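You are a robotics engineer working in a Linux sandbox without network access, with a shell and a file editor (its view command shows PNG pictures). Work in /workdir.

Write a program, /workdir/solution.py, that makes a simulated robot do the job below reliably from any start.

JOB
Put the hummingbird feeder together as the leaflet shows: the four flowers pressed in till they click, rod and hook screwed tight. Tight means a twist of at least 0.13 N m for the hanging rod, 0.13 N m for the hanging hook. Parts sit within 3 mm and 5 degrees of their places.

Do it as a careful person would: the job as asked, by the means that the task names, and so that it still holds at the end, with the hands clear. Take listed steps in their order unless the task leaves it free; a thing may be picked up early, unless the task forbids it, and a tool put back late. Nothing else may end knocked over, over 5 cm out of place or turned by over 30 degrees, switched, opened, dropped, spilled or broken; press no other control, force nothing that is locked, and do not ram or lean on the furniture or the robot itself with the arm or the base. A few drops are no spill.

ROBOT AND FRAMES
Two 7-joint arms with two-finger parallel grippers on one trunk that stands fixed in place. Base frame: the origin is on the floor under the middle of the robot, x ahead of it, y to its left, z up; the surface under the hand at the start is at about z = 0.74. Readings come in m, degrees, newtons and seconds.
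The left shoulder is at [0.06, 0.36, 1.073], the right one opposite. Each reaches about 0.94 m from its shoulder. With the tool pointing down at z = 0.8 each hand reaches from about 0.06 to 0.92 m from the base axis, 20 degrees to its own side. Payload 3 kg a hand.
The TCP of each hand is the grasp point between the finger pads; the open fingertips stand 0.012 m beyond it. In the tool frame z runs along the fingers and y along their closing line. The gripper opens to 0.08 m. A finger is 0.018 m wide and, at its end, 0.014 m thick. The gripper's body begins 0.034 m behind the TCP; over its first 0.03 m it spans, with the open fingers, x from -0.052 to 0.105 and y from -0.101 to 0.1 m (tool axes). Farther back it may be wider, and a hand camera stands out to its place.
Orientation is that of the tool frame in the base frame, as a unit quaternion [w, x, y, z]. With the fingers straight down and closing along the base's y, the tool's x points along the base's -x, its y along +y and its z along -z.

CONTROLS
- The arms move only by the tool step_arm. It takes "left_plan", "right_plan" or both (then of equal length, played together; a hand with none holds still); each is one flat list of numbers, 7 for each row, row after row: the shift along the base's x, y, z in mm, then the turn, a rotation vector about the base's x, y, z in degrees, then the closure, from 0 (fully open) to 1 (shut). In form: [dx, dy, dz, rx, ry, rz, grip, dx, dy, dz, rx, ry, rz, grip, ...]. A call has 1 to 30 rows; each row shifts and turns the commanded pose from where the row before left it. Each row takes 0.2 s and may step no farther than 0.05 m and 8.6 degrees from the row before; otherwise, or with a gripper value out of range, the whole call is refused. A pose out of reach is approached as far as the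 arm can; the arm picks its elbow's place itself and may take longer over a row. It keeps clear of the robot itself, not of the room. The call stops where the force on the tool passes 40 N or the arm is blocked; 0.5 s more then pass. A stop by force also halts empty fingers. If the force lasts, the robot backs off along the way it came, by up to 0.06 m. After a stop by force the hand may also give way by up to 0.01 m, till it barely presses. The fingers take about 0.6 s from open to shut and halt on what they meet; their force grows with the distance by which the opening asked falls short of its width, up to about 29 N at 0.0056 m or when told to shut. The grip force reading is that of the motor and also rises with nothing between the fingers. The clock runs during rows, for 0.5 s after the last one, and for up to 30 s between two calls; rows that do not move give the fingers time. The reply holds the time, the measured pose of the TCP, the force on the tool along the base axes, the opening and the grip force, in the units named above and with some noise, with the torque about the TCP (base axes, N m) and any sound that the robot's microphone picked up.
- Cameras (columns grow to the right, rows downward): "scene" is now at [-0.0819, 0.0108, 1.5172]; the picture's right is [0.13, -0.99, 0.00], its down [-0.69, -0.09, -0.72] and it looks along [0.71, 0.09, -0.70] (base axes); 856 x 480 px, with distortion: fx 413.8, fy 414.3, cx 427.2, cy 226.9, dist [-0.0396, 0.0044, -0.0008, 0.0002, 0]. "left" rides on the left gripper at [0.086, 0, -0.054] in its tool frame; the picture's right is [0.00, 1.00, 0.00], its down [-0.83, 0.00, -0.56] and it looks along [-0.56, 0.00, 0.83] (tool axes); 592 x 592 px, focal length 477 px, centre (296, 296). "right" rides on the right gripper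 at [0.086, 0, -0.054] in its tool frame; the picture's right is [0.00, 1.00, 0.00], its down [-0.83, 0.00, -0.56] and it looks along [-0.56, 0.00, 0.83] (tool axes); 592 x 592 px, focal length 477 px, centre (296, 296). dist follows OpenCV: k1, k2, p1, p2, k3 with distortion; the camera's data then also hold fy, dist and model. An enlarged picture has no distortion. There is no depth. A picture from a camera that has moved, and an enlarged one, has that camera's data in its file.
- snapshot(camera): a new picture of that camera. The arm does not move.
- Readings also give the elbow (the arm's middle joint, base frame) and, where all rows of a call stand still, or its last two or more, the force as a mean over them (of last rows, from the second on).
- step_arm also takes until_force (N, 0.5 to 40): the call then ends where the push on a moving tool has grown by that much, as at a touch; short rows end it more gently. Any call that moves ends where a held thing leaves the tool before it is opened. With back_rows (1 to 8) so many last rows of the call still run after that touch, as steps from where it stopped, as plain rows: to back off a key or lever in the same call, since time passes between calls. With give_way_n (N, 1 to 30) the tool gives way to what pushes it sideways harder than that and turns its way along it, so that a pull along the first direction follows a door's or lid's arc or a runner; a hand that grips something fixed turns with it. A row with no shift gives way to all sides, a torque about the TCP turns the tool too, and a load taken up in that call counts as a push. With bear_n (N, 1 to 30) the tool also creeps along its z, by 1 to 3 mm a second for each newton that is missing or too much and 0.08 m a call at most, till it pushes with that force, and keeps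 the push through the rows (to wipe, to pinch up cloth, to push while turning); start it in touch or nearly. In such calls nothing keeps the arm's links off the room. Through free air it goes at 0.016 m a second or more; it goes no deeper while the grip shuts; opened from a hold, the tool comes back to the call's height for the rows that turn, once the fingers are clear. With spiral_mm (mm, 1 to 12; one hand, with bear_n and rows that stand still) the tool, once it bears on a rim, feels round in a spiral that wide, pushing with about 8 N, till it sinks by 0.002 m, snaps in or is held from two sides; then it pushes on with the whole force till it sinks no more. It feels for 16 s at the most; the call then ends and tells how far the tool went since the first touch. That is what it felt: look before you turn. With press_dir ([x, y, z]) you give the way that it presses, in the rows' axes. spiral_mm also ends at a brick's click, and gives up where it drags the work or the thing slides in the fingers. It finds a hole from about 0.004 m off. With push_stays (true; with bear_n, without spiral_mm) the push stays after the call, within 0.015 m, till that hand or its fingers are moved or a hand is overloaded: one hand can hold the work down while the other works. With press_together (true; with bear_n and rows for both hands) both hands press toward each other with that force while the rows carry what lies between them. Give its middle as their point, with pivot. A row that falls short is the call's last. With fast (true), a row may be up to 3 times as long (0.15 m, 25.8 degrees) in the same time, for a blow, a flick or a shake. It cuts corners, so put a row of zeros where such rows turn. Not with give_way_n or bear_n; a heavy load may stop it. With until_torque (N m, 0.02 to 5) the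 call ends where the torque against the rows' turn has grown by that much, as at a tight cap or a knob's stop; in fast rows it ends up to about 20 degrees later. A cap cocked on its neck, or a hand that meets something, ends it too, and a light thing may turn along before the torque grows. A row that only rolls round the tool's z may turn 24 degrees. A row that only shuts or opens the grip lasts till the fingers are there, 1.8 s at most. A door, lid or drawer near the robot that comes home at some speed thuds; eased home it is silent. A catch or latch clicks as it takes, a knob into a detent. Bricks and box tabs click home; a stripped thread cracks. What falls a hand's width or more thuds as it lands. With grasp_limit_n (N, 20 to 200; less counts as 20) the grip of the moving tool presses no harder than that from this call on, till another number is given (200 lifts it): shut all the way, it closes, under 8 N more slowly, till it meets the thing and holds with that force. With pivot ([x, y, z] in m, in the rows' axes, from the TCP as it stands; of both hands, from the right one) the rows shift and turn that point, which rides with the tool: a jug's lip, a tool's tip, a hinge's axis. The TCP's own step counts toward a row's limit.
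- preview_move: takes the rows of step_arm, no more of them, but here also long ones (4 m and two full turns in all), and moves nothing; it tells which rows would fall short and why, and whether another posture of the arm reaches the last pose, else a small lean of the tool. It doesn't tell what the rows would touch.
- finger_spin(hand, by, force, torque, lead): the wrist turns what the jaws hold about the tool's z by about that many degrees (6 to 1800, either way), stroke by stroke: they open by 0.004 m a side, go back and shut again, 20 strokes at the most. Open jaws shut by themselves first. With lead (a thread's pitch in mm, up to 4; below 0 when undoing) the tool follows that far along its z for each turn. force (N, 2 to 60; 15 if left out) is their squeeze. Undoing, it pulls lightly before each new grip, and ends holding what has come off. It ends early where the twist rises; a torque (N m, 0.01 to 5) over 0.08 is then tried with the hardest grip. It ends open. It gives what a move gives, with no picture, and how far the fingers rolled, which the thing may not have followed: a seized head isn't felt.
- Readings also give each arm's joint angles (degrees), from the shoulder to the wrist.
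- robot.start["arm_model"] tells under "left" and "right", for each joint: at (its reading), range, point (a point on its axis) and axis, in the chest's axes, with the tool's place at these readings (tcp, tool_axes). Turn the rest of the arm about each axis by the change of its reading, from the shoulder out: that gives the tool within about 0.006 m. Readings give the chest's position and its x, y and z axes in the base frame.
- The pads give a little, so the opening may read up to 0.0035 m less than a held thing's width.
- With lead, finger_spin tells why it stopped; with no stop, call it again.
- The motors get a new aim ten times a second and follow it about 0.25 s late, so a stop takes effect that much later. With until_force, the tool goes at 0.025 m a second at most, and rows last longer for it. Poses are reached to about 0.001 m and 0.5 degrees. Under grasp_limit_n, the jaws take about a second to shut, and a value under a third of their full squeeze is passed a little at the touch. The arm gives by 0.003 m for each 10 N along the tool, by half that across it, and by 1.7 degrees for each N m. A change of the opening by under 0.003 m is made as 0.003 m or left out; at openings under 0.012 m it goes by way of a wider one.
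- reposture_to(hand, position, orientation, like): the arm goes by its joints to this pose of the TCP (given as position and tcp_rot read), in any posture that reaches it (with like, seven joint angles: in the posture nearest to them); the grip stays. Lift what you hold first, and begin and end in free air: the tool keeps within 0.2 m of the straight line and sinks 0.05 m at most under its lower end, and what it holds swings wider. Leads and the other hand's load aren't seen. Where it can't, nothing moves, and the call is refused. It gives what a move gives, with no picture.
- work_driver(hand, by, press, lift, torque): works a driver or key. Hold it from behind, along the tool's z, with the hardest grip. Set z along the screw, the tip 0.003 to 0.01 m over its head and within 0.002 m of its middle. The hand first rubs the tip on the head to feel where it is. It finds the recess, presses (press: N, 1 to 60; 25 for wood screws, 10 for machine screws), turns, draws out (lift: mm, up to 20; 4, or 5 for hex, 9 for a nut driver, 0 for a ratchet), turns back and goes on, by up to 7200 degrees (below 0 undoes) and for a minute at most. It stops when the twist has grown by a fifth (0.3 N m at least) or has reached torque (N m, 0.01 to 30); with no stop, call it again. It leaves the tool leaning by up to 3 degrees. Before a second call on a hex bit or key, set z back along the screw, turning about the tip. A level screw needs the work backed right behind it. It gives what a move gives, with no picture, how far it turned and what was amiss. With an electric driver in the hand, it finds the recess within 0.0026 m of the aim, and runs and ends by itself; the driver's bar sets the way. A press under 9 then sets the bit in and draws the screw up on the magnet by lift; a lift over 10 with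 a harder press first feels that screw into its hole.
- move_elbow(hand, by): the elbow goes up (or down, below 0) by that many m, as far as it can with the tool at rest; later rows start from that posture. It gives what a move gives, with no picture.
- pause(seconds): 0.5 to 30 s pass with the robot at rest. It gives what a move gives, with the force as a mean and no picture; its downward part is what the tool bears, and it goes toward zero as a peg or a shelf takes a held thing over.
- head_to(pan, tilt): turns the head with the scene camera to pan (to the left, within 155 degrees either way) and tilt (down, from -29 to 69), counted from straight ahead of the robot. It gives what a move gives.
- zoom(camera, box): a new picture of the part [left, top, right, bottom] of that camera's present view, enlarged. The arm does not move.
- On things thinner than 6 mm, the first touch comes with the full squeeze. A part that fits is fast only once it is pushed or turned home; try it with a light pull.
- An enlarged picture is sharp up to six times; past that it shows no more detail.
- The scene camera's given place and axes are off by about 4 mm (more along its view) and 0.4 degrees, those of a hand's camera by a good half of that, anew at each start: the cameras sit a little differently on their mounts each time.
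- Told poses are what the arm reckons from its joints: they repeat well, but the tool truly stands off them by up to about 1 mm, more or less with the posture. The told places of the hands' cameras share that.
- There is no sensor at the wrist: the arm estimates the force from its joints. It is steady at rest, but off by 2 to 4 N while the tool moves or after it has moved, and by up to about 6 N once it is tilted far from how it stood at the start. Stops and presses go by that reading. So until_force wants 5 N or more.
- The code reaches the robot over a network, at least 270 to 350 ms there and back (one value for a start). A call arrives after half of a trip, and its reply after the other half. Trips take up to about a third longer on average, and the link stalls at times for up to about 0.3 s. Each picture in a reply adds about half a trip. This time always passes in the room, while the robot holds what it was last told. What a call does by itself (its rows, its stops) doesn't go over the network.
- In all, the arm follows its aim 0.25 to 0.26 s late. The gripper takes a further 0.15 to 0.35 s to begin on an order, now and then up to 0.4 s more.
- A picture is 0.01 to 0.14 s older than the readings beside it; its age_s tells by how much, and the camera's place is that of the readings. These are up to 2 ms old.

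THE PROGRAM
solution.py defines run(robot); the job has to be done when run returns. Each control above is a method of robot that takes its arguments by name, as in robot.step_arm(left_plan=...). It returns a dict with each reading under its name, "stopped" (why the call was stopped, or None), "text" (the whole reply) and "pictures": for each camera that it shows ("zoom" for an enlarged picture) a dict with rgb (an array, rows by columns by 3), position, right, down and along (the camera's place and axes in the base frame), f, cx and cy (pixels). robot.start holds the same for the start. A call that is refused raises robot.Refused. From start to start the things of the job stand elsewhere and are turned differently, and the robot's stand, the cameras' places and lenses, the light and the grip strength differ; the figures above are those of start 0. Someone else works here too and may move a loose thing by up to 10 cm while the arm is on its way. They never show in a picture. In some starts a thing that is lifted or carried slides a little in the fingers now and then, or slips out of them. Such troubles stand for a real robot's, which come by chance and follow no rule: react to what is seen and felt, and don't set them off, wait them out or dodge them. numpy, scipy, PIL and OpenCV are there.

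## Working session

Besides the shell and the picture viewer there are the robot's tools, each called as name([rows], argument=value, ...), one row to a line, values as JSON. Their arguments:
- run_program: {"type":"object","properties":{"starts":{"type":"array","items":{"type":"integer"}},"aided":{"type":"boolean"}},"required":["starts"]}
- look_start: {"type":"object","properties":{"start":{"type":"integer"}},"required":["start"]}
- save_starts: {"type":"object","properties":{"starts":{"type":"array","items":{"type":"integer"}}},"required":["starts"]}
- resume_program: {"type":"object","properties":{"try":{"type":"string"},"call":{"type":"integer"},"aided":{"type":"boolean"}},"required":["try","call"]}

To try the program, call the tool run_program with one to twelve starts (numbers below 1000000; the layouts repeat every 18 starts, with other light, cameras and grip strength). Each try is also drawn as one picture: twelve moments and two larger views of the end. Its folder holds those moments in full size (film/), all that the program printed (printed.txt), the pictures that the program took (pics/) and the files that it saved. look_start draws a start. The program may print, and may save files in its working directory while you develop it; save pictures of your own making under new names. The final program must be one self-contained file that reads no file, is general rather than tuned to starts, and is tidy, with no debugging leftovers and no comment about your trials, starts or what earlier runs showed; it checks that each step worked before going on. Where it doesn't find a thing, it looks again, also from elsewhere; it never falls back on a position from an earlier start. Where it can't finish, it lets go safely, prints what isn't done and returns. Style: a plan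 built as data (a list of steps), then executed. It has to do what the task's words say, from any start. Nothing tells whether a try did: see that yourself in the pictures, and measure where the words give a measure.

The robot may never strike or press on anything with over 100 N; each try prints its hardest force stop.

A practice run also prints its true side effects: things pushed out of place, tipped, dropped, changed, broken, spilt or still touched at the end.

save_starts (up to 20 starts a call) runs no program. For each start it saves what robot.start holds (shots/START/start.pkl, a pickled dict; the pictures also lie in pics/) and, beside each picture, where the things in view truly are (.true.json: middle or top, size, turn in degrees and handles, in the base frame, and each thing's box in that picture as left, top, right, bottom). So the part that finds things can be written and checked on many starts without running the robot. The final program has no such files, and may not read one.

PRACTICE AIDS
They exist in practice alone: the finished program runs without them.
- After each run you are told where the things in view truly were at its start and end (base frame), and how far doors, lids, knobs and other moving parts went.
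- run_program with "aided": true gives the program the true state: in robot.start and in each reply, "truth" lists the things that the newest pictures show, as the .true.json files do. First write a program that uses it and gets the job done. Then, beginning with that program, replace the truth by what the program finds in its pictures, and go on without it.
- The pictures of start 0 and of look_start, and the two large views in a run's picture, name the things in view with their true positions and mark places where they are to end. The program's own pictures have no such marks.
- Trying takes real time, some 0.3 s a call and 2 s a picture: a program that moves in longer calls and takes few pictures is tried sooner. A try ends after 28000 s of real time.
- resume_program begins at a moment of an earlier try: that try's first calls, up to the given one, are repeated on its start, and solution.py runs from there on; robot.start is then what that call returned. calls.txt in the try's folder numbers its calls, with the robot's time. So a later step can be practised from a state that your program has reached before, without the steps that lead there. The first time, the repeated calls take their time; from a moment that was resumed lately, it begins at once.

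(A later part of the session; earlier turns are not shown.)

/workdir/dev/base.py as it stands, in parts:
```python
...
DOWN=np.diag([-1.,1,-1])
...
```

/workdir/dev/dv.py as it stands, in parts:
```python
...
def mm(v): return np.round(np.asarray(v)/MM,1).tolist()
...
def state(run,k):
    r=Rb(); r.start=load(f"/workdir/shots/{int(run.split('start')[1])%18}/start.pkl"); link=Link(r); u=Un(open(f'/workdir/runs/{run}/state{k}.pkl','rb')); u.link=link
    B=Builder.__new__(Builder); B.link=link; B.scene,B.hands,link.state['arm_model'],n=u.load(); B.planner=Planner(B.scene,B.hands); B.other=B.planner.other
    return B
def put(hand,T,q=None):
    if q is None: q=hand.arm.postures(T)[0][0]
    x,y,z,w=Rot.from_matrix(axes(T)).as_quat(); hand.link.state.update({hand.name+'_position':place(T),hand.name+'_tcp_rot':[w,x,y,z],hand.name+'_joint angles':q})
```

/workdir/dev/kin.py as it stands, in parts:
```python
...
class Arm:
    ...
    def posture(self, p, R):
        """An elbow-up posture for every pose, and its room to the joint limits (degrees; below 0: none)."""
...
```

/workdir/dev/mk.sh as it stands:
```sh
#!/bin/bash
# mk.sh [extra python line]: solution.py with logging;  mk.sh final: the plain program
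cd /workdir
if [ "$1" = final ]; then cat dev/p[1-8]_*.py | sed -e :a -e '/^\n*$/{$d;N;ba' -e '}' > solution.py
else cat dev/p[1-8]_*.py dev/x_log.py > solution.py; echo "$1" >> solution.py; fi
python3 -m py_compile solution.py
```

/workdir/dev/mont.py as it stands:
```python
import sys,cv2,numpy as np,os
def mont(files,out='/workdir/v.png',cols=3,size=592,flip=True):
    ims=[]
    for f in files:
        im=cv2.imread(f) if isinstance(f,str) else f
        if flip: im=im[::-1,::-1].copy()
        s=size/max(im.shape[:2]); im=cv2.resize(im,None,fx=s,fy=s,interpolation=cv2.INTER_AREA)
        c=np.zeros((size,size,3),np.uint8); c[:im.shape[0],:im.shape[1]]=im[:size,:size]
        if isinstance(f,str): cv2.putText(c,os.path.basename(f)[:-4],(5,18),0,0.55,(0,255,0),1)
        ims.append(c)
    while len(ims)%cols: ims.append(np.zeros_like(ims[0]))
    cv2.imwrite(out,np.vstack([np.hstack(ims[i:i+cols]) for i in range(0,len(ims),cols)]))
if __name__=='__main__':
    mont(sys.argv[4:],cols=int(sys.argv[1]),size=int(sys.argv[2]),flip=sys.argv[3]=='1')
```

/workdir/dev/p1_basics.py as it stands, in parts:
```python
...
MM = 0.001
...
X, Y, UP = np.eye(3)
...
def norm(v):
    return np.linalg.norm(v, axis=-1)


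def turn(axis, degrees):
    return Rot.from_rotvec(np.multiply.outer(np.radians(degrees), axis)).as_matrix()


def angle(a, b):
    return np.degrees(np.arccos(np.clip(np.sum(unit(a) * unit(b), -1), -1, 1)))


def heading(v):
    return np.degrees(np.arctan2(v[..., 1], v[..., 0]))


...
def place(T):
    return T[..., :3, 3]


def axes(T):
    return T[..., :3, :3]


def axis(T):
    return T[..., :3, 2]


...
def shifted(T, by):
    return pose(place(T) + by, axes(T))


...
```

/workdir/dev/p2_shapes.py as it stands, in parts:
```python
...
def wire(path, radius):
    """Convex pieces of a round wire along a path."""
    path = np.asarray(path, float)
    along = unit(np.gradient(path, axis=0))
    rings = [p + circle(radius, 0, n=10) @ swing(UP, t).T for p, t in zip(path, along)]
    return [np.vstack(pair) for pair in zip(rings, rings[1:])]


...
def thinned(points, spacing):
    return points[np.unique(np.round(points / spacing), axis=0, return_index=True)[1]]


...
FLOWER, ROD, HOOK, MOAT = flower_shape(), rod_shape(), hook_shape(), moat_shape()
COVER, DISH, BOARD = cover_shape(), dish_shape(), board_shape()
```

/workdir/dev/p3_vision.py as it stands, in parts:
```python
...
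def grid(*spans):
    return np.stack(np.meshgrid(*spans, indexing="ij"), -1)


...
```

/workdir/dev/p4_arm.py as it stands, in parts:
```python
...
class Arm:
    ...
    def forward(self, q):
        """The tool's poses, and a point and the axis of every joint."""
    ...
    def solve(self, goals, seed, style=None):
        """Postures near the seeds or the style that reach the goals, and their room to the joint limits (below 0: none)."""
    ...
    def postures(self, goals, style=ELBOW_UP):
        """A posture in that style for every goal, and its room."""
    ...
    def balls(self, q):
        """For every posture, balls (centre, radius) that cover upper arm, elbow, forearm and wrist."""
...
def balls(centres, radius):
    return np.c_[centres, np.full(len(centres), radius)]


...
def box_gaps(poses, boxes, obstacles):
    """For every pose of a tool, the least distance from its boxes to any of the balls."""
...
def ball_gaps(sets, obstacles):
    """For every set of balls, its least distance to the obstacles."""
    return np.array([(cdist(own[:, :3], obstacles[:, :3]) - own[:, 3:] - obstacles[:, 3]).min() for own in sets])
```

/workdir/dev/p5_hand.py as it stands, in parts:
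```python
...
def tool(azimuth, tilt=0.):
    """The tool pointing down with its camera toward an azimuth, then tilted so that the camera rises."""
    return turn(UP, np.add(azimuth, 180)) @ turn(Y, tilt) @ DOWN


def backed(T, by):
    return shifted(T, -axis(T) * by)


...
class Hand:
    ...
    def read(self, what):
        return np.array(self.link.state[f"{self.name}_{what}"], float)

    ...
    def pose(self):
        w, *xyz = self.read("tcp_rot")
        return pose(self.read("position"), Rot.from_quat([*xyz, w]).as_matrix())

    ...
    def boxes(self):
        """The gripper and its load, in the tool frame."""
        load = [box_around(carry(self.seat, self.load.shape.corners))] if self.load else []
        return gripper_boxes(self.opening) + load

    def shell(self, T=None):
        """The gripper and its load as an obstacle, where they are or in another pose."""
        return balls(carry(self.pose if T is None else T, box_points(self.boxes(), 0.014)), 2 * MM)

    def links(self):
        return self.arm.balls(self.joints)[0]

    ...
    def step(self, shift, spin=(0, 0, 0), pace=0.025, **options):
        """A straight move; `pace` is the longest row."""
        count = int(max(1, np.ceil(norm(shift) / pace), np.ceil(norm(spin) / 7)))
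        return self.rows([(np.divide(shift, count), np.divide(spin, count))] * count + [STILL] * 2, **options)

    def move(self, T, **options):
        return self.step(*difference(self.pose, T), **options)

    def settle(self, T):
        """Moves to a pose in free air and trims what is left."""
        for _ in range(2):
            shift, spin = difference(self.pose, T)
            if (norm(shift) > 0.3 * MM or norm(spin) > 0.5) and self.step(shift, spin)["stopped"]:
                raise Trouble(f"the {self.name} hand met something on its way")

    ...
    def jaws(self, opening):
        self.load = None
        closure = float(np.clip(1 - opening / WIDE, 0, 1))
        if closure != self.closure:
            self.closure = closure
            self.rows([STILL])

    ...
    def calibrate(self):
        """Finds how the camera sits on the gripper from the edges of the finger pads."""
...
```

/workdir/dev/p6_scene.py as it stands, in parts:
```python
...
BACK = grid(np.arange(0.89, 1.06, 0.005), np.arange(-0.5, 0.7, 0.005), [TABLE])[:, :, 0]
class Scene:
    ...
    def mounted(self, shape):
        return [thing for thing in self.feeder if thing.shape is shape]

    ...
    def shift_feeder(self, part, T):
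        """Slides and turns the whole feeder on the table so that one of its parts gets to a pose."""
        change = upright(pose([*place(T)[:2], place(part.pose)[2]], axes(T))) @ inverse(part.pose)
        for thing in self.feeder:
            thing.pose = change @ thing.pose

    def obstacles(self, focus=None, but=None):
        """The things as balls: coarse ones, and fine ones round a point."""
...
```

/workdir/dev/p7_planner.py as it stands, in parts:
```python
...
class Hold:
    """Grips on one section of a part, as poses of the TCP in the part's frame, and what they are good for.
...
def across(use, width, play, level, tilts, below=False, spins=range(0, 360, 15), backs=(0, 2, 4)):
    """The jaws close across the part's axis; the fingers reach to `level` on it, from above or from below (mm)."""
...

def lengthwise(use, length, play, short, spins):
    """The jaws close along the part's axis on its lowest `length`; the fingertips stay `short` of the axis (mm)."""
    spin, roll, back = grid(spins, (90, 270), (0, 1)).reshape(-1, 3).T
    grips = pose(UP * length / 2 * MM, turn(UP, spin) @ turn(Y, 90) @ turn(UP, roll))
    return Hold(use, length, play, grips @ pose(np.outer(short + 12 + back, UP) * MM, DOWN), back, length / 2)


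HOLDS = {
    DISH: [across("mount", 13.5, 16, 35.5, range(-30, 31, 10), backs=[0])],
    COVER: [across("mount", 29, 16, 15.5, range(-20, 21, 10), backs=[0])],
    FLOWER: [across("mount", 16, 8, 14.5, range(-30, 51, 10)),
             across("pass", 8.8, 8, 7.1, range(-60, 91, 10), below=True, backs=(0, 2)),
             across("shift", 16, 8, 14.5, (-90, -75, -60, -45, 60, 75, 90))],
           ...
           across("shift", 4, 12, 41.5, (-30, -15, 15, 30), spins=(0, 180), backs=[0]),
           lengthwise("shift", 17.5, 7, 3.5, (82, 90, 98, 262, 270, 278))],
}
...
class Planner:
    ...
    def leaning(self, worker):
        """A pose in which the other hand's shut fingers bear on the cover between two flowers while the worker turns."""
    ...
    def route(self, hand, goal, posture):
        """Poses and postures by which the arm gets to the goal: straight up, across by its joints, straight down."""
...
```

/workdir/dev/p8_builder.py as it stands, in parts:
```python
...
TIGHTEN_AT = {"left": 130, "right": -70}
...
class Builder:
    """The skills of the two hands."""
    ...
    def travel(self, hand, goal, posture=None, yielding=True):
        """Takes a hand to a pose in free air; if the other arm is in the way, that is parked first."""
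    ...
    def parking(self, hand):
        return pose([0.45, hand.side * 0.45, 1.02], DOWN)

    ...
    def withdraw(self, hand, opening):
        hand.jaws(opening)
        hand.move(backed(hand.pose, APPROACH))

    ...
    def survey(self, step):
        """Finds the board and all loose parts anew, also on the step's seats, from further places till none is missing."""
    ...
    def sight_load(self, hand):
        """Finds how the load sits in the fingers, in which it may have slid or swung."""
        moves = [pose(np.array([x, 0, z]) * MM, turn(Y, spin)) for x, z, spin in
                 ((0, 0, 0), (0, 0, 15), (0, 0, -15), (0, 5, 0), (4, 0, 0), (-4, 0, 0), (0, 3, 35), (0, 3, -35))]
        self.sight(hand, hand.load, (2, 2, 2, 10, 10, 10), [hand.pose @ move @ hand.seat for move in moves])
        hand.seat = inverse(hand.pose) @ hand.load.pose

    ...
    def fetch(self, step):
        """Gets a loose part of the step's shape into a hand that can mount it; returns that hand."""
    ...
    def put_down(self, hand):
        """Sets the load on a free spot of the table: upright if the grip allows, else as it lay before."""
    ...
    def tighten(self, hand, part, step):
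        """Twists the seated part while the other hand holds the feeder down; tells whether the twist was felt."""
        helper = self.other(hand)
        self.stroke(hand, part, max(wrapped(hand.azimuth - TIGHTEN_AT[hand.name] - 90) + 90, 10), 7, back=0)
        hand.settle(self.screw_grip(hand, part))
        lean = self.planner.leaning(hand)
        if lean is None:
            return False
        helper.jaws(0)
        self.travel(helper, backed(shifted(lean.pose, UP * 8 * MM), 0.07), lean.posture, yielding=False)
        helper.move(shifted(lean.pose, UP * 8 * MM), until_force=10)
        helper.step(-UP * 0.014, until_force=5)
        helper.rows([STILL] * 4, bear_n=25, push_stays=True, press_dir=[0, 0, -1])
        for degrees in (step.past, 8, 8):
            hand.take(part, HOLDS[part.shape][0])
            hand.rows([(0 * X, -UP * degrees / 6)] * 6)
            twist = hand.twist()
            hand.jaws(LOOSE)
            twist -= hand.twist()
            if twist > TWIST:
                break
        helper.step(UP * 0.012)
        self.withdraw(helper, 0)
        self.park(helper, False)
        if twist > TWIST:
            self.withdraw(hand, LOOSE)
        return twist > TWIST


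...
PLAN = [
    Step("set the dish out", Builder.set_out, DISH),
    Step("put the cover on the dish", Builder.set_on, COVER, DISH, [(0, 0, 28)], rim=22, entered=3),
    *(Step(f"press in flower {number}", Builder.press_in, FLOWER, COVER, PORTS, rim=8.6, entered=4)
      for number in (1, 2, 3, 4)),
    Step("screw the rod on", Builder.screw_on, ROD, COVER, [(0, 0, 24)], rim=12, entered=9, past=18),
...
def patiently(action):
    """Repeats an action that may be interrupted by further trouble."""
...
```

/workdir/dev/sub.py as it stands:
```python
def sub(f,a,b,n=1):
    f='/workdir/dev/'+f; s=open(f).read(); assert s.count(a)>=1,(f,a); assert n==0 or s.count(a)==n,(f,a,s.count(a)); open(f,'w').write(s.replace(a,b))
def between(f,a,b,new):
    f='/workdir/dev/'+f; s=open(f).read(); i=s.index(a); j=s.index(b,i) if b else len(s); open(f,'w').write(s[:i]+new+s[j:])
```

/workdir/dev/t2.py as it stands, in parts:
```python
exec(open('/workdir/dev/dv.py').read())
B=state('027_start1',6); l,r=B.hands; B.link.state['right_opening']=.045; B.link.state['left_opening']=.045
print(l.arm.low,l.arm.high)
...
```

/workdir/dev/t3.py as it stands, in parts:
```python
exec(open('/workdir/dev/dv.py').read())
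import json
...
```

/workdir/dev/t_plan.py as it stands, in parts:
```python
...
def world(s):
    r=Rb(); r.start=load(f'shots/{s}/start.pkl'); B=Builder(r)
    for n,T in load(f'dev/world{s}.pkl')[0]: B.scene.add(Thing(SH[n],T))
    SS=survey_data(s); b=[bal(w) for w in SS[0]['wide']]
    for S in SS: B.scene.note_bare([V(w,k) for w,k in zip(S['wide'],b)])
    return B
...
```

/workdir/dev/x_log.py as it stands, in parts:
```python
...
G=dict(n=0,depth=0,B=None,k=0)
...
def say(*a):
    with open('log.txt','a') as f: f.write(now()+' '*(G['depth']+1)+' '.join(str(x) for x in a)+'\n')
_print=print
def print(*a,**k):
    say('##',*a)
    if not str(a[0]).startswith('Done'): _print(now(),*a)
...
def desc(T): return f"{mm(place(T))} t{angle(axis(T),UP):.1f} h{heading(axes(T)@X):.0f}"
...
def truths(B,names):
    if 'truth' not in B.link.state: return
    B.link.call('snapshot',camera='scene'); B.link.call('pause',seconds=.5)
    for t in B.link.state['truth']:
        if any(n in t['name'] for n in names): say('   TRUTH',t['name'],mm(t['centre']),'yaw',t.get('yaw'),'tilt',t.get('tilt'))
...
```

```bash
cd /workdir; export OMP_NUM_THREADS=1 OPENBLAS_NUM_THREADS=1; cat > dev/t.py <<'E'
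exec(open('/workdir/dev/dv.py').read())
B=state('027_start1',6); l,r=B.hands; B.link.state['right_opening']=.045; B.link.state['left_opening']=.045
sc=B.scene; cv=sc.mounted(COVER)[0]; rod=[t for t in sc.loose if t.shape is ROD][0]; sc.loose.remove(rod); rod.pose=cv.pose@pose(UP*.024); sc.feeder.append(rod)
xy=(.555,.14)
for w,h in ((r,l),(l,r)):
    sc.shift_feeder(cv,pose([*xy,0],turn(UP,22))); put(w,pose([*xy,.89],tool(TIGHTEN_AT[w.name]))); put(h,B.parking(h)); B.link.state[w.name+'_opening']=.045
    o=B.planner.leaning(w); B.link.state[h.name+'_opening']=0; print(o.posture.round(),h.arm.forward(o.posture)[1][0].round(2))
    arm=np.vstack([w.links(),w.shell()[::2]]); boxes=h.boxes()
    for g in (backed(shifted(o.pose,UP*8*MM),.07),shifted(o.pose,UP*.04+axes(o.pose)[:,0]*[1,1,0]*.1),shifted(o.pose,UP*.05+axes(o.pose)[:,0]*[1,1,0]*.15)):
        q,room=h.arm.solve(g,o.posture); path=np.linspace(h.joints,q[0],12); P=h.arm.forward(path)[0]
        print(q.round(),room,'\n',mm(box_gaps(P,boxes,sc.obstacles())),'\n',mm(sc.room(P,boxes)),'\n',mm(box_gaps(P,boxes,arm)),'\n',mm(ball_gaps(h.arm.balls(path),arm)), bool(B.planner.route(h,g,q[0])))
E
python3 dev/t.py
```

```text
[-62.  74.  63. 127. -44.  29. -69.] [[0.06 0.36 1.07]
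 [0.06 0.36 1.07]
 [0.2  0.63 1.16]
 [0.27 0.6  1.12]
 [0.5  0.36 0.92]
 [0.5  0.36 0.92]
 [0.58 0.25 0.87]]
[[-72.  71.  71. 130. -39.  37. -72.]] [27.8783] 
 [261.7, 241.6, 214.6, 185.6, 162.4, 132.8, 99.5, 66.1, 30.6, 20.9, 3.7, 51.3] 
 [268.0, 222.6, 175.4, 127.4, 81.3, 41.8, 12.9, -2.3, -3.8, 12.7, 34.2, 68.9] 
 [167.3, 159.5, 150.6, 142.9, 131.8, 124.7, 117.4, 112.2, 103.0, 87.4, 60.4, 38.8] 
 [168.2, 143.2, 127.3, 120.0, 118.9, 120.5, 115.2, 106.0, 99.4, 97.2, 104.0, 120.6] False
[[-74.  72.  69. 128. -40.  38. -75.]] [26.5598] 
 [261.7, 243.4, 217.0, 190.0, 168.0, 142.4, 111.3, 80.6, 45.1, 32.4, 8.5, 39.5] 
 [268.0, 222.3, 174.8, 126.3, 79.5, 39.0, 8.6, -8.4, -12.3, 1.4, 19.0, 50.5] 
 [167.3, 161.7, 155.0, 149.6, 140.7, 135.9, 130.7, 127.7, 122.2, 110.2, 83.9, 66.4] 
 [168.2, 144.9, 131.1, 126.1, 127.3, 131.2, 124.6, 117.2, 112.2, 111.2, 118.0, 136.5] True
[[-78.  72.  71. 128. -38.  43. -78.]] [26.6473] 
 [261.7, 245.1, 219.9, 195.1, 175.3, 152.1, 123.2, 94.6, 63.1, 53.4, 38.2, 70.5] 
 [268.0, 222.3, 175.1, 126.6, 80.6, 41.2, 12.2, -4.0, -8.5, 9.3, 27.1, 60.5] 
 [167.3, 163.5, 158.8, 155.4, 148.5, 145.7, 142.3, 141.1, 138.6, 127.3, 106.5, 92.4] 
 [168.2, 146.3, 134.1, 130.8, 133.5, 138.6, 133.6, 128.1, 126.0, 129.2, 141.7, 166.1] True
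[-21.  75.  58. 111. -49.  15. -45.] [[ 0.06 -0.36  1.07]
 [ 0.06 -0.36  1.07]
 [ 0.34 -0.47  1.15]
 [ 0.38 -0.41  1.11]
 [ 0.5  -0.1   0.9 ]
 [ 0.5  -0.1   0.9 ]
 [ 0.55  0.03  0.87]]
[[-32.  70.  65. 119. -47.  20. -47.]] [12.4884] 
 [342.6, 300.2, 261.1, 210.9, 159.1, 108.8, 49.4, 30.9, 38.7, 43.8, 29.7, 49.8] 
 [268.0, 232.4, 192.5, 150.4, 109.0, 70.2, 39.6, 20.7, 15.4, 27.0, 46.7, 68.9] 
 [387.1, 360.8, 329.9, 292.0, 256.3, 221.1, 190.8, 159.9, 130.8, 96.4, 54.0, 23.3] 
 [384.1, 351.9, 322.2, 292.1, 261.8, 235.3, 209.8, 185.0, 162.2, 140.8, 123.3, 109.7] False
[[-35.  72.  64. 120. -47.  20. -49.]] [12.3656] 
 [342.6, 300.7, 262.6, 214.0, 163.9, 114.0, 58.1, 25.3, 31.3, 32.4, 44.8, 37.4] 
 [268.0, 230.7, 189.3, 145.7, 102.7, 62.1, 29.9, 9.3, 2.2, 12.1, 29.8, 50.5] 
 [387.1, 363.2, 334.9, 300.4, 267.4, 235.7, 207.8, 179.1, 153.0, 121.7, 80.5, 47.0] 
 [384.1, 353.8, 326.4, 298.2, 270.7, 246.9, 223.3, 200.0, 178.2, 157.8, 140.6, 128.4] False
[[-41.  71.  66. 123. -47.  23. -52.]] [15.0156] 
 [342.6, 302.0, 266.5, 221.0, 175.2, 129.5, 73.6, 32.1, 37.4, 37.7, 53.2, 68.2] 
 [268.0, 228.6, 185.6, 140.9, 96.9, 56.4, 24.9, 6.1, 1.1, 13.8, 35.0, 60.5] 
 [387.1, 365.7, 340.4, 309.9, 280.0, 252.2, 226.8, 201.1, 177.0, 145.4, 102.0, 69.7] 
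 [384.1, 355.6, 330.8, 305.4, 281.1, 260.0, 238.9, 217.9, 198.5, 180.6, 166.4, 157.4] True
```

```bash
cd /workdir; export OMP_NUM_THREADS=1 OPENBLAS_NUM_THREADS=1; python3 - <<'E'
exec(open('dev/sub.py').read())
sub('p8_builder.py','''        helper.jaws(0)
        self.travel(helper, backed(shifted(lean.pose, UP * 8 * MM), 0.07), lean.posture, yielding=False)
        helper.move(shifted(lean.pose, UP * 8 * MM), until_force=10)
        helper.step(-UP * 0.014, until_force=5)
''','''        aside = shifted(lean.pose, turn(UP, heading(axes(lean.pose) @ X)) @ [0.15, 0, 0.09])
        helper.jaws(0)
        self.travel(helper, aside, lean.posture, yielding=False)
        helper.settle(shifted(lean.pose, UP * 0.014))
        helper.step(-UP * 0.02, until_force=6)
''')
sub('p8_builder.py','''        helper.step(UP * 0.012)
        self.withdraw(helper, 0)
''','''        helper.step(UP * 0.02)
        helper.move(aside)
''')
E
cat > dev/t.py <<'E'
exec(open('/workdir/dev/dv.py').read())
B=state('027_start1',6); l,r=B.hands
sc=B.scene; cv=sc.mounted(COVER)[0]; rod=[t for t in sc.loose if t.shape is ROD][0]; sc.loose.remove(rod); rod.pose=cv.pose@pose(UP*.024); sc.feeder.append(rod)
for xy in ((.555,.14),(.6,.18),(.555,.26),(.555,.04),(.65,.14)):
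  for w,h in ((r,l),(l,r)):
    out=f'{xy} {w.name:5}'; B.link.state[w.name+'_opening']=.045
    for yaw in (0,22,45,67):
        sc.shift_feeder(cv,pose([*xy,0],turn(UP,yaw))); put(w,pose([*xy,.89],tool(TIGHTEN_AT[w.name]))); put(h,B.parking(h))
        o=B.planner.leaning(w)
        if o:
            B.link.state[h.name+'_opening']=0; g=shifted(o.pose, turn(UP, heading(axes(o.pose) @ X)) @ [0.15, 0, 0.09]); q,room=h.arm.solve(g,o.posture); rt=B.planner.route(h,g,q[0])
            P=pose(np.linspace(place(g),place(o.pose)+UP*.014,20),axes(g))
            out+=f" | {o.cost:.1f} {place(rt[0][1])[2] if rt else 0:.2f} room{room[0]:.0f} g{box_gaps(P,h.boxes(),sc.obstacles(place(cv.pose))).min()/MM:.0f} w{box_gaps(P,h.boxes(),w.shell()).min()/MM:.0f}"
            put(h,g,q[0]); pk=B.parking(h); out+=' back' if B.planner.route(h,pk,h.arm.postures(pk)[0][0]) else ' NOBACK'
        else: out+=' | None'
    print(out,round(w.spare))
E
python3 dev/t.py;  python3 dev/t_plan.py 0 1 2 3 4 5 6 7 8 > a.txt & python3 dev/t_plan.py 9 10 11 12 13 14 15 16 17 > b.txt; wait; cat a.txt b.txt
```

```text
(0.555, 0.14) right | 4.2 1.05 room28 g13 w16 back | 3.5 0.98 room28 g15 w15 back | 2.1 1.05 room28 g15 w22 back | 2.6 1.05 room28 g14 w26 back 180
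(0.555, 0.14) left  | 5.6 0.98 room29 g13 w19 back | 5.3 0.98 room21 g13 w6 back | 3.9 0.98 room29 g15 w16 back | 3.7 0.98 room29 g15 w17 back 185
(0.6, 0.18) right | 4.7 1.05 room28 g12 w24 back | 4.3 0.98 room28 g13 w17 back | 2.6 1.05 room28 g15 w25 back | 2.6 0.98 room28 g14 w26 back 181
(0.6, 0.18) left  | 7.5 0.00 room-1 g15 w29 back | 4.8 0.98 room22 g13 w6 back | 4.1 0.98 room27 g15 w13 back | 4.6 0.92 room30 g15 w17 back 179
(0.555, 0.26) right | 5.1 0.00 room29 g12 w27 NOBACK | 5.4 0.89 room28 g15 w11 back | 3.4 1.05 room28 g15 w25 back | 3.4 0.98 room29 g14 w26 back 176
(0.555, 0.26) left  | 5.7 0.89 room29 g13 w19 back | 5.1 0.92 room14 g13 w6 back | 3.6 0.92 room20 g15 w13 back | 3.4 0.89 room24 g15 w17 back 171
(0.555, 0.04) right | 4.6 0.89 room28 g13 w4 back | 3.0 0.92 room28 g15 w11 back | 2.3 0.98 room28 g14 w14 back | 3.1 0.98 room27 g12 w14 back 187
(0.555, 0.04) left  | 6.6 0.98 room28 g13 w19 back | 5.1 0.98 room28 g13 w6 back | 4.2 0.98 room28 g15 w13 back | 4.4 0.98 room28 g15 w17 back 194
(0.65, 0.14) right | 4.7 0.98 room28 g12 w24 back | 4.4 0.92 room28 g13 w17 back | 2.5 0.98 room28 g15 w25 back | 2.6 0.92 room28 g14 w26 back 187
(0.65, 0.14) left  | 7.7 0.98 room24 g12 w-2 back | 5.2 0.98 room28 g13 w6 back | 6.6 0.98 room21 g10 w5 back | 7.1 0.92 room25 g10 w4 back 181
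 0 | fl123 rP1 t13 g16 5.2 | fl178 rP1 t22 g36 6.9 | ho91 rS4 t4 g2 15.0 11
 1 | fl42 l0 t13 g4 3.7 | fl122 rP1 t8 g9 5.3 10
 2 | fl50 l0 t3 g3 4.2 | ho100 lS4 t10 g3 12.8 6
 3 | fl179 rP1 t21 g20 6.8 | fl42 lS2 t36 g6 12.3 | ho97 rP2 t6 g3 7.5 10
 4 | ho90 rP1 t9 g4 7.3 7
 5 | fl179 rP1 t20 g41 6.9 | ho98 rS4 t11 g8 11.9 8
 6 | fl40 r0 t10 g2 5.8 | fl120 rP1 t12 g34 6.1 | fl179 rP1 t31 g24 6.5 | ho98 rP2 t15 g1 10.9 24
 7 | ho84 lP1 t2 g15 5.7 10
 8 | fl42 l0 t19 g3 3.9 | fl123 lP1 t25 g43 5.1 | ho98 rS4 t16 g8 11.8 10
 9 | fl180 rP1 t20 g29 6.5 | ho101 rS4 t11 g4 12.5 11
10 | ho94 lS4 t19 g8 12.8 7
11 | fl179 lP1 t41 g14 6.8 | fl179 rP1 t21 g16 6.9 | ho84 rP1 t2 g25 7.0 15
12 | fl122 rP1 t25 g55 5.3 | fl179 rP1 t20 g35 6.4 | hook NONE 18
13 | fl179 lP1 t9 g14 6.9 | ho84 lP1 t2 g5 5.8 12
14 | fl180 lP1 t0 g8 7.1 | fl179 rP1 t11 g29 7.2 | ro0 rS2 t20 g60 11.7 13
15 | fl179 rP1 t9 g24 7.0 10
16 | fl180 rP1 t20 g28 6.5 | ho98 rS4 t10 g10 11.6 12
17 | ho98 rS4 t11 g10 11.6 8
```

```bash
cd /workdir; export OMP_NUM_THREADS=1 OPENBLAS_NUM_THREADS=1; cat > dev/t.py <<'E'
__name__='x'; exec(open('/workdir/dev/t_plan.py').read())
for s in map(int,sys.argv[1:]):
    B=world(s); sc=B.scene; t=[t for t in sc.loose if t.shape is HOOK][0]; sc.loose=[t]; ob=sc.obstacles(t.middle,but=t); own=balls(thinned(t.cloud,3*MM),0)
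    free=ndimage.minimum_filter(np.cumprod(sc.bare,0).sum(0),9); print(s,desc(t.pose),axis(t.pose),'far',np.interp([-.25,-.2,-.15,-.1,-.05],BACK[0,:,1],BACK[0,0,0]+.005*free))
    for k in (1,2,4):
        h=HOLDS[HOOK][k]; P=t.pose@h.grips; sl=angle(axis(P),-UP); ok=sl<60; P=P[ok]
        room=sc.room(P,h.boxes); g=box_gaps(P,h.boxes,ob); o=box_gaps(P,h.boxes[2:],own); m=np.minimum(room,g)
        for i in np.argsort(-m)[:5]: print(k,f'slant {sl[ok][i]:.0f} az {heading(axes(P[i])@X):.0f} room {room[i]/MM:.1f} gap {g[i]/MM:.1f} own {o[i]/MM:.1f}',[round(float(H.arm.postures(P[i])[1][0])) for H in B.hands])
E
python3 dev/t.py 12 0 6
```

```text
12 [837.5, -148.8, 750.6] t86.1 h-159 [-0.3298  0.9415  0.0688] far [1.065 1.065 1.065 1.065 1.065]
1 slant 6 az -71 room 0.7 gap 0.0 own 9.6 [-1, -1]
1 slant 6 az -71 room 2.7 gap 0.0 own 10.7 [-1, -1]
1 slant 6 az -71 room 4.7 gap 0.0 own 11.9 [-1, -1]
1 slant 6 az -71 room 5.7 gap 0.0 own 12.5 [-1, -1]
1 slant 14 az -71 room 0.9 gap 0.0 own 12.5 [-1, -1]
2 slant 25 az -68 room 1.0 gap 0.0 own 12.1 [-1, 7]
2 slant 24 az -72 room 0.2 gap 0.0 own 11.0 [-1, -1]
2 slant 24 az -72 room 2.0 gap 0.0 own 12.4 [-1, -1]
2 slant 15 az -70 room 0.3 gap 0.0 own 10.6 [-1, 19]
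2 slant 15 az -70 room 2.2 gap 0.0 own 11.9 [-1, 19]
4 slant 24 az 21 room 9.9 gap 8.9 own 14.6 [-1, -1]
4 slant 24 az -159 room 9.9 gap 8.9 own 14.6 [-1, -1]
4 slant 32 az -158 room 8.5 gap 10.1 own 14.8 [-1, -1]
4 slant 24 az 21 room 9.0 gap 8.0 own 13.8 [-1, -1]
4 slant 24 az -159 room 9.0 gap 8.0 own 13.8 [-1, -1]
0 [717.2, -84.7, 759.2] t91.4 h161 [ 0.3268  0.9448 -0.0245] far [1.065 0.97  0.96  0.96  0.96 ]
1 slant 21 az -109 room 1.0 gap 0.0 own 9.6 [14, 16]
1 slant 21 az -109 room 2.9 gap 0.0 own 10.7 [14, 16]
1 slant 21 az -109 room 5.6 gap 0.0 own 12.5 [13, 16]
1 slant 21 az -109 room 4.7 gap 0.0 own 11.9 [13, 16]
1 slant 31 az -109 room 0.6 gap 0.0 own 11.9 [1, 10]
2 slant 19 az -109 room 8.5 gap 0.0 own 10.0 [-1, 15]
2 slant 19 az -109 room 10.4 gap 0.0 own 11.1 [-1, 15]
2 slant 19 az -109 room 12.3 gap 0.0 own 12.1 [-1, 15]
2 slant 20 az -112 room 5.0 gap 0.0 own 9.8 [-1, 28]
2 slant 20 az -112 room 6.9 gap 0.0 own 10.8 [-1, 28]
4 slant 4 az -19 room 22.3 gap 2.2 own 14.5 [31, 34]
4 slant 4 az 161 room 22.3 gap 2.2 own 14.5 [31, 34]
4 slant 4 az -19 room 21.3 gap 1.3 own 13.6 [31, 34]
4 slant 4 az 161 room 21.3 gap 1.3 own 13.6 [31, 34]
4 slant 11 az -19 room 21.0 gap 1.0 own 14.4 [30, 26]
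6 [751.7, -185.6, 760.6] t97.9 h-30 [-0.5267 -0.8389 -0.1374] far [0.955 0.955 0.96  0.965 0.97 ]
1 slant 17 az 58 room 8.1 gap 0.3 own 12.5 [-1, 14]
1 slant 26 az 58 room 3.4 gap 0.0 own 12.5 [-1, 7]
1 slant 26 az 58 room 2.5 gap 0.0 own 11.9 [-1, 7]
1 slant 26 az 58 room 0.7 gap 0.0 own 10.7 [-1, 7]
1 slant 9 az 58 room 9.9 gap 0.0 own 10.7 [-1, 8]
2 slant 15 az 55 room 9.1 gap 1.1 own 12.0 [-1, 15]
2 slant 19 az 53 room 7.9 gap 0.3 own 12.3 [-1, 15]
2 slant 23 az 61 room 7.1 gap 0.0 own 9.8 [-1, -1]
2 slant 26 az 66 room 2.6 gap 0.0 own 10.1 [-1, -1]
2 slant 32 az 71 room 0.4 gap 0.0 own 11.3 [-1, -1]
4 slant 11 az 149 room 19.0 gap 11.0 own 14.4 [-1, 35]
4 slant 11 az -31 room 19.0 gap 11.0 own 14.4 [-1, 35]
4 slant 11 az 149 room 18.0 gap 10.0 own 13.6 [-1, 35]
4 slant 11 az -31 room 18.0 gap 10.0 own 13.6 [-1, 35]
4 slant 17 az 150 room 17.7 gap 9.7 own 14.4 [-1, 44]
```

```bash
cd /workdir; export OMP_NUM_THREADS=1 OPENBLAS_NUM_THREADS=1; python3 - <<'E'
exec(open('dev/sub.py').read())
between('p7_planner.py','def lengthwise(','HOLDS = {','''def lengthwise(use, length, play, spins):
    """The jaws close along the hook's axis on its lowest `length` (mm); the fingertips stay short of its wire."""
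    spin, roll, back = grid(spins, (90, 270), (0, 1)).reshape(-1, 3).T
    short = np.maximum(2.3 + 12 * np.cos(np.radians(spin)), 3.5) + back
    grips = pose(UP * length / 2 * MM, turn(UP, spin) @ turn(Y, 90) @ turn(UP, roll))
    return Hold(use, length, play, grips @ pose(np.outer(short + 12, UP) * MM, DOWN), short - 3.5, length / 2)


''')
sub('p7_planner.py','lengthwise("shift", 17.5, 7, 3.5, (82, 90, 98, 262, 270, 278))','lengthwise("shift", 17.5, 7, range(66, 295, 6))')
sub('p7_planner.py','''    spin, roll, back = grid(spins, (90, 270), (0, 1))''','''    spin, roll, back = grid(spins, (90, 270), (0, 1))''')
E
cat > dev/e2.py <<'E'
START=int(os.getcwd().split('start')[-1]) if 'start' in os.getcwd() else -1
def hook_only(robot):
    B=Builder(robot); G['B']=B; step=PLAN[-1]
    Builder.seats=lambda s,st: pose([[.55,.15,.911]])
    for h in B.hands: h.calibrate()
    try:
        for attempt in range(3):
            try:
                B.survey(step); h=B.fetch(step); B.sight_load(h); say('HELD',desc(h.seat),h.opening); truths(B,['hook']); B.put_down(h); truths(B,['hook']); break
            except Trouble as t: print(t); patiently(B.recover)
    except SystemExit: pass
    except Exception: _print(traceback.format_exc()[-900:])
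if START>=100: run=hook_only; LIMIT=400
E
cat > /tmp/c.py <<'E'
import os; print(os.getcwd())
E
grep -n "getcwd\|cwd" dev/x*.py dev/base.py | head; python3 dev/t_plan.py 0 6 12;  dev/mk.sh "$(cat dev/e2.py)"; ls runs/029_start1 | head -20; cat runs/029_start1/printed.txt
```

```text
 0 | fl123 rP1 t13 g16 5.2 | fl178 rP1 t22 g36 6.9 | ho91 rS4 t19 g4 12.7 11
 6 | fl40 r0 t10 g2 5.8 | fl120 rP1 t12 g34 6.1 | fl179 rP1 t31 g24 6.5 | ho98 rP2 t15 g1 10.9 24
12 | fl122 rP1 t25 g55 5.3 | fl179 rP1 t20 g35 6.4 | hook NONE 18
calls.txt
d0288_sight.pkl
d0294_sight.pkl
d0302_compare.pkl
d0315_sight.pkl
d0334_sight.pkl
d0352_sight.pkl
d0369_sight.pkl
d0386_sight.pkl
d0404_sight.pkl
d0422_sight.pkl
film
film.png
log.txt
pics
printed.txt
solution.py
state6.pkl
v0288_sight_rod.jpg
v0294_sight_rod.jpg
```

```bash
cd /workdir; export OMP_NUM_THREADS=1 OPENBLAS_NUM_THREADS=1; cat > dev/t.py <<'E'
__name__='x'; exec(open('/workdir/dev/t_plan.py').read())
B=world(12); a=B.hands[1].arm
for q4 in (6,10,15,20,25,30,40,50): p=a.forward([0,30,0,q4,0,60,0])[1][0]; print(q4,norm(p[5]-p[0]))
sc=B.scene; t=[t for t in sc.loose if t.shape is HOOK][0]; sc.loose=[t]; ob=sc.obstacles(t.middle,but=t); own=balls(thinned(t.cloud,3*MM),0)
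for h in (HOLDS[HOOK][4],across("shift",21.8,7,-3,(-90,),spins=range(0,360,10))):
    P=t.pose@h.grips; sl=angle(axis(P),-UP); ok=sl<50; P=P[ok]
    room=sc.room(P,h.boxes); g=box_gaps(P,h.boxes,ob); st=norm(place(backed(P,.207))-a.points[0]); q,r=a.postures(P)
    for i in range(len(P)):
        if min(room[i],g[i])>0: print(f'slant {sl[ok][i]:.0f} az {heading(axes(P[i])@X):.0f} room {room[i]/MM:.1f} gap {g[i]/MM:.1f} stretch {st[i]:.3f} {r[i]:.0f}',q[i].round())
    print()
E
python3 dev/t.py
```

```text
6 0.7076618742097662
10 0.7117213103870231
15 0.7155864868467654
20 0.7181012736302815
25 0.7192607603215866
30 0.7190626834677796
40 0.7145980352580632
50 0.7047421881043859
slant 4 az -161 room 16.6 gap 7.3 stretch 0.812 -1 [  0.  15.   0. 110.   0.  65. -45.]
slant 4 az -161 room 17.6 gap 8.1 stretch 0.812 -1 [  0.  15.   0. 110.   0.  65. -45.]
slant 4 az 19 room 16.6 gap 7.3 stretch 0.812 -1 [  0.  15.   0. 110.   0.  65. -45.]
slant 4 az 19 room 17.6 gap 8.1 stretch 0.812 -1 [  0.  15.   0. 110.   0.  65. -45.]
slant 7 az -160 room 14.5 gap 7.4 stretch 0.835 -1 [  0.  15.   0. 110.   0.  65. -45.]
slant 7 az -160 room 15.5 gap 8.3 stretch 0.835 -1 [  0.  15.   0. 110.   0.  65. -45.]
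slant 7 az 20 room 14.5 gap 7.4 stretch 0.835 -1 [  0.  15.   0. 110.   0.  65. -45.]
slant 7 az 20 room 15.5 gap 8.3 stretch 0.835 -1 [  0.  15.   0. 110.   0.  65. -45.]
slant 13 az -160 room 12.3 gap 7.3 stretch 0.859 -1 [  0.  15.   0. 110.   0.  65. -45.]
slant 13 az -160 room 13.2 gap 8.2 stretch 0.859 -1 [  0.  15.   0. 110.   0.  65. -45.]
slant 13 az 20 room 12.3 gap 7.3 stretch 0.859 -1 [  0.  15.   0. 110.   0.  65. -45.]
slant 13 az 20 room 13.2 gap 8.2 stretch 0.859 -1 [  0.  15.   0. 110.   0.  65. -45.]
slant 18 az -159 room 10.1 gap 7.1 stretch 0.882 -1 [  0.  15.   0. 110.   0.  65. -45.]
slant 18 az -159 room 11.0 gap 8.0 stretch 0.882 -1 [  0.  15.   0. 110.   0.  65. -45.]
slant 18 az 21 room 10.1 gap 7.1 stretch 0.882 -1 [  0.  15.   0. 110.   0.  65. -45.]
slant 18 az 21 room 11.0 gap 8.0 stretch 0.882 -1 [  0.  15.   0. 110.   0.  65. -45.]
slant 24 az -159 room 9.0 gap 8.0 stretch 0.904 -1 [  0.  15.   0. 110.   0.  65. -45.]
slant 24 az -159 room 9.9 gap 8.9 stretch 0.904 -1 [  0.  15.   0. 110.   0.  65. -45.]
slant 24 az 21 room 9.0 gap 8.0 stretch 0.904 -1 [  0.  15.   0. 110.   0.  65. -45.]
slant 24 az 21 room 9.9 gap 8.9 stretch 0.904 -1 [  0.  15.   0. 110.   0.  65. -45.]
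slant 30 az -158 room 8.0 gap 8.9 stretch 0.926 -1 [  0.  15.   0. 110.   0.  65. -45.]
slant 30 az -158 room 8.9 gap 9.8 stretch 0.926 -1 [  0.  15.   0. 110.   0.  65. -45.]
slant 30 az 22 room 6.7 gap 8.9 stretch 0.926 -1 [  0.  15.   0. 110.   0.  65. -45.]
slant 30 az 22 room 7.6 gap 9.8 stretch 0.926 -1 [  0.  15.   0. 110.   0.  65. -45.]
slant 36 az -158 room 7.0 gap 9.8 stretch 0.947 -1 [  0.  15.   0. 110.   0.  65. -45.]
slant 36 az -158 room 7.8 gap 10.7 stretch 0.948 -1 [  0.  15.   0. 110.   0.  65. -45.]
slant 42 az -157 room 6.0 gap 10.6 stretch 0.967 -1 [  0.  15.   0. 110.   0.  65. -45.]
slant 42 az -157 room 6.8 gap 11.5 stretch 0.968 -1 [  0.  15.   0. 110.   0.  65. -45.]
slant 48 az -156 room 5.1 gap 11.4 stretch 0.986 -1 [  0.  15.   0. 110.   0.  65. -45.]
slant 48 az -156 room 5.8 gap 12.3 stretch 0.987 -1 [  0.  15.   0. 110.   0.  65. -45.]
```

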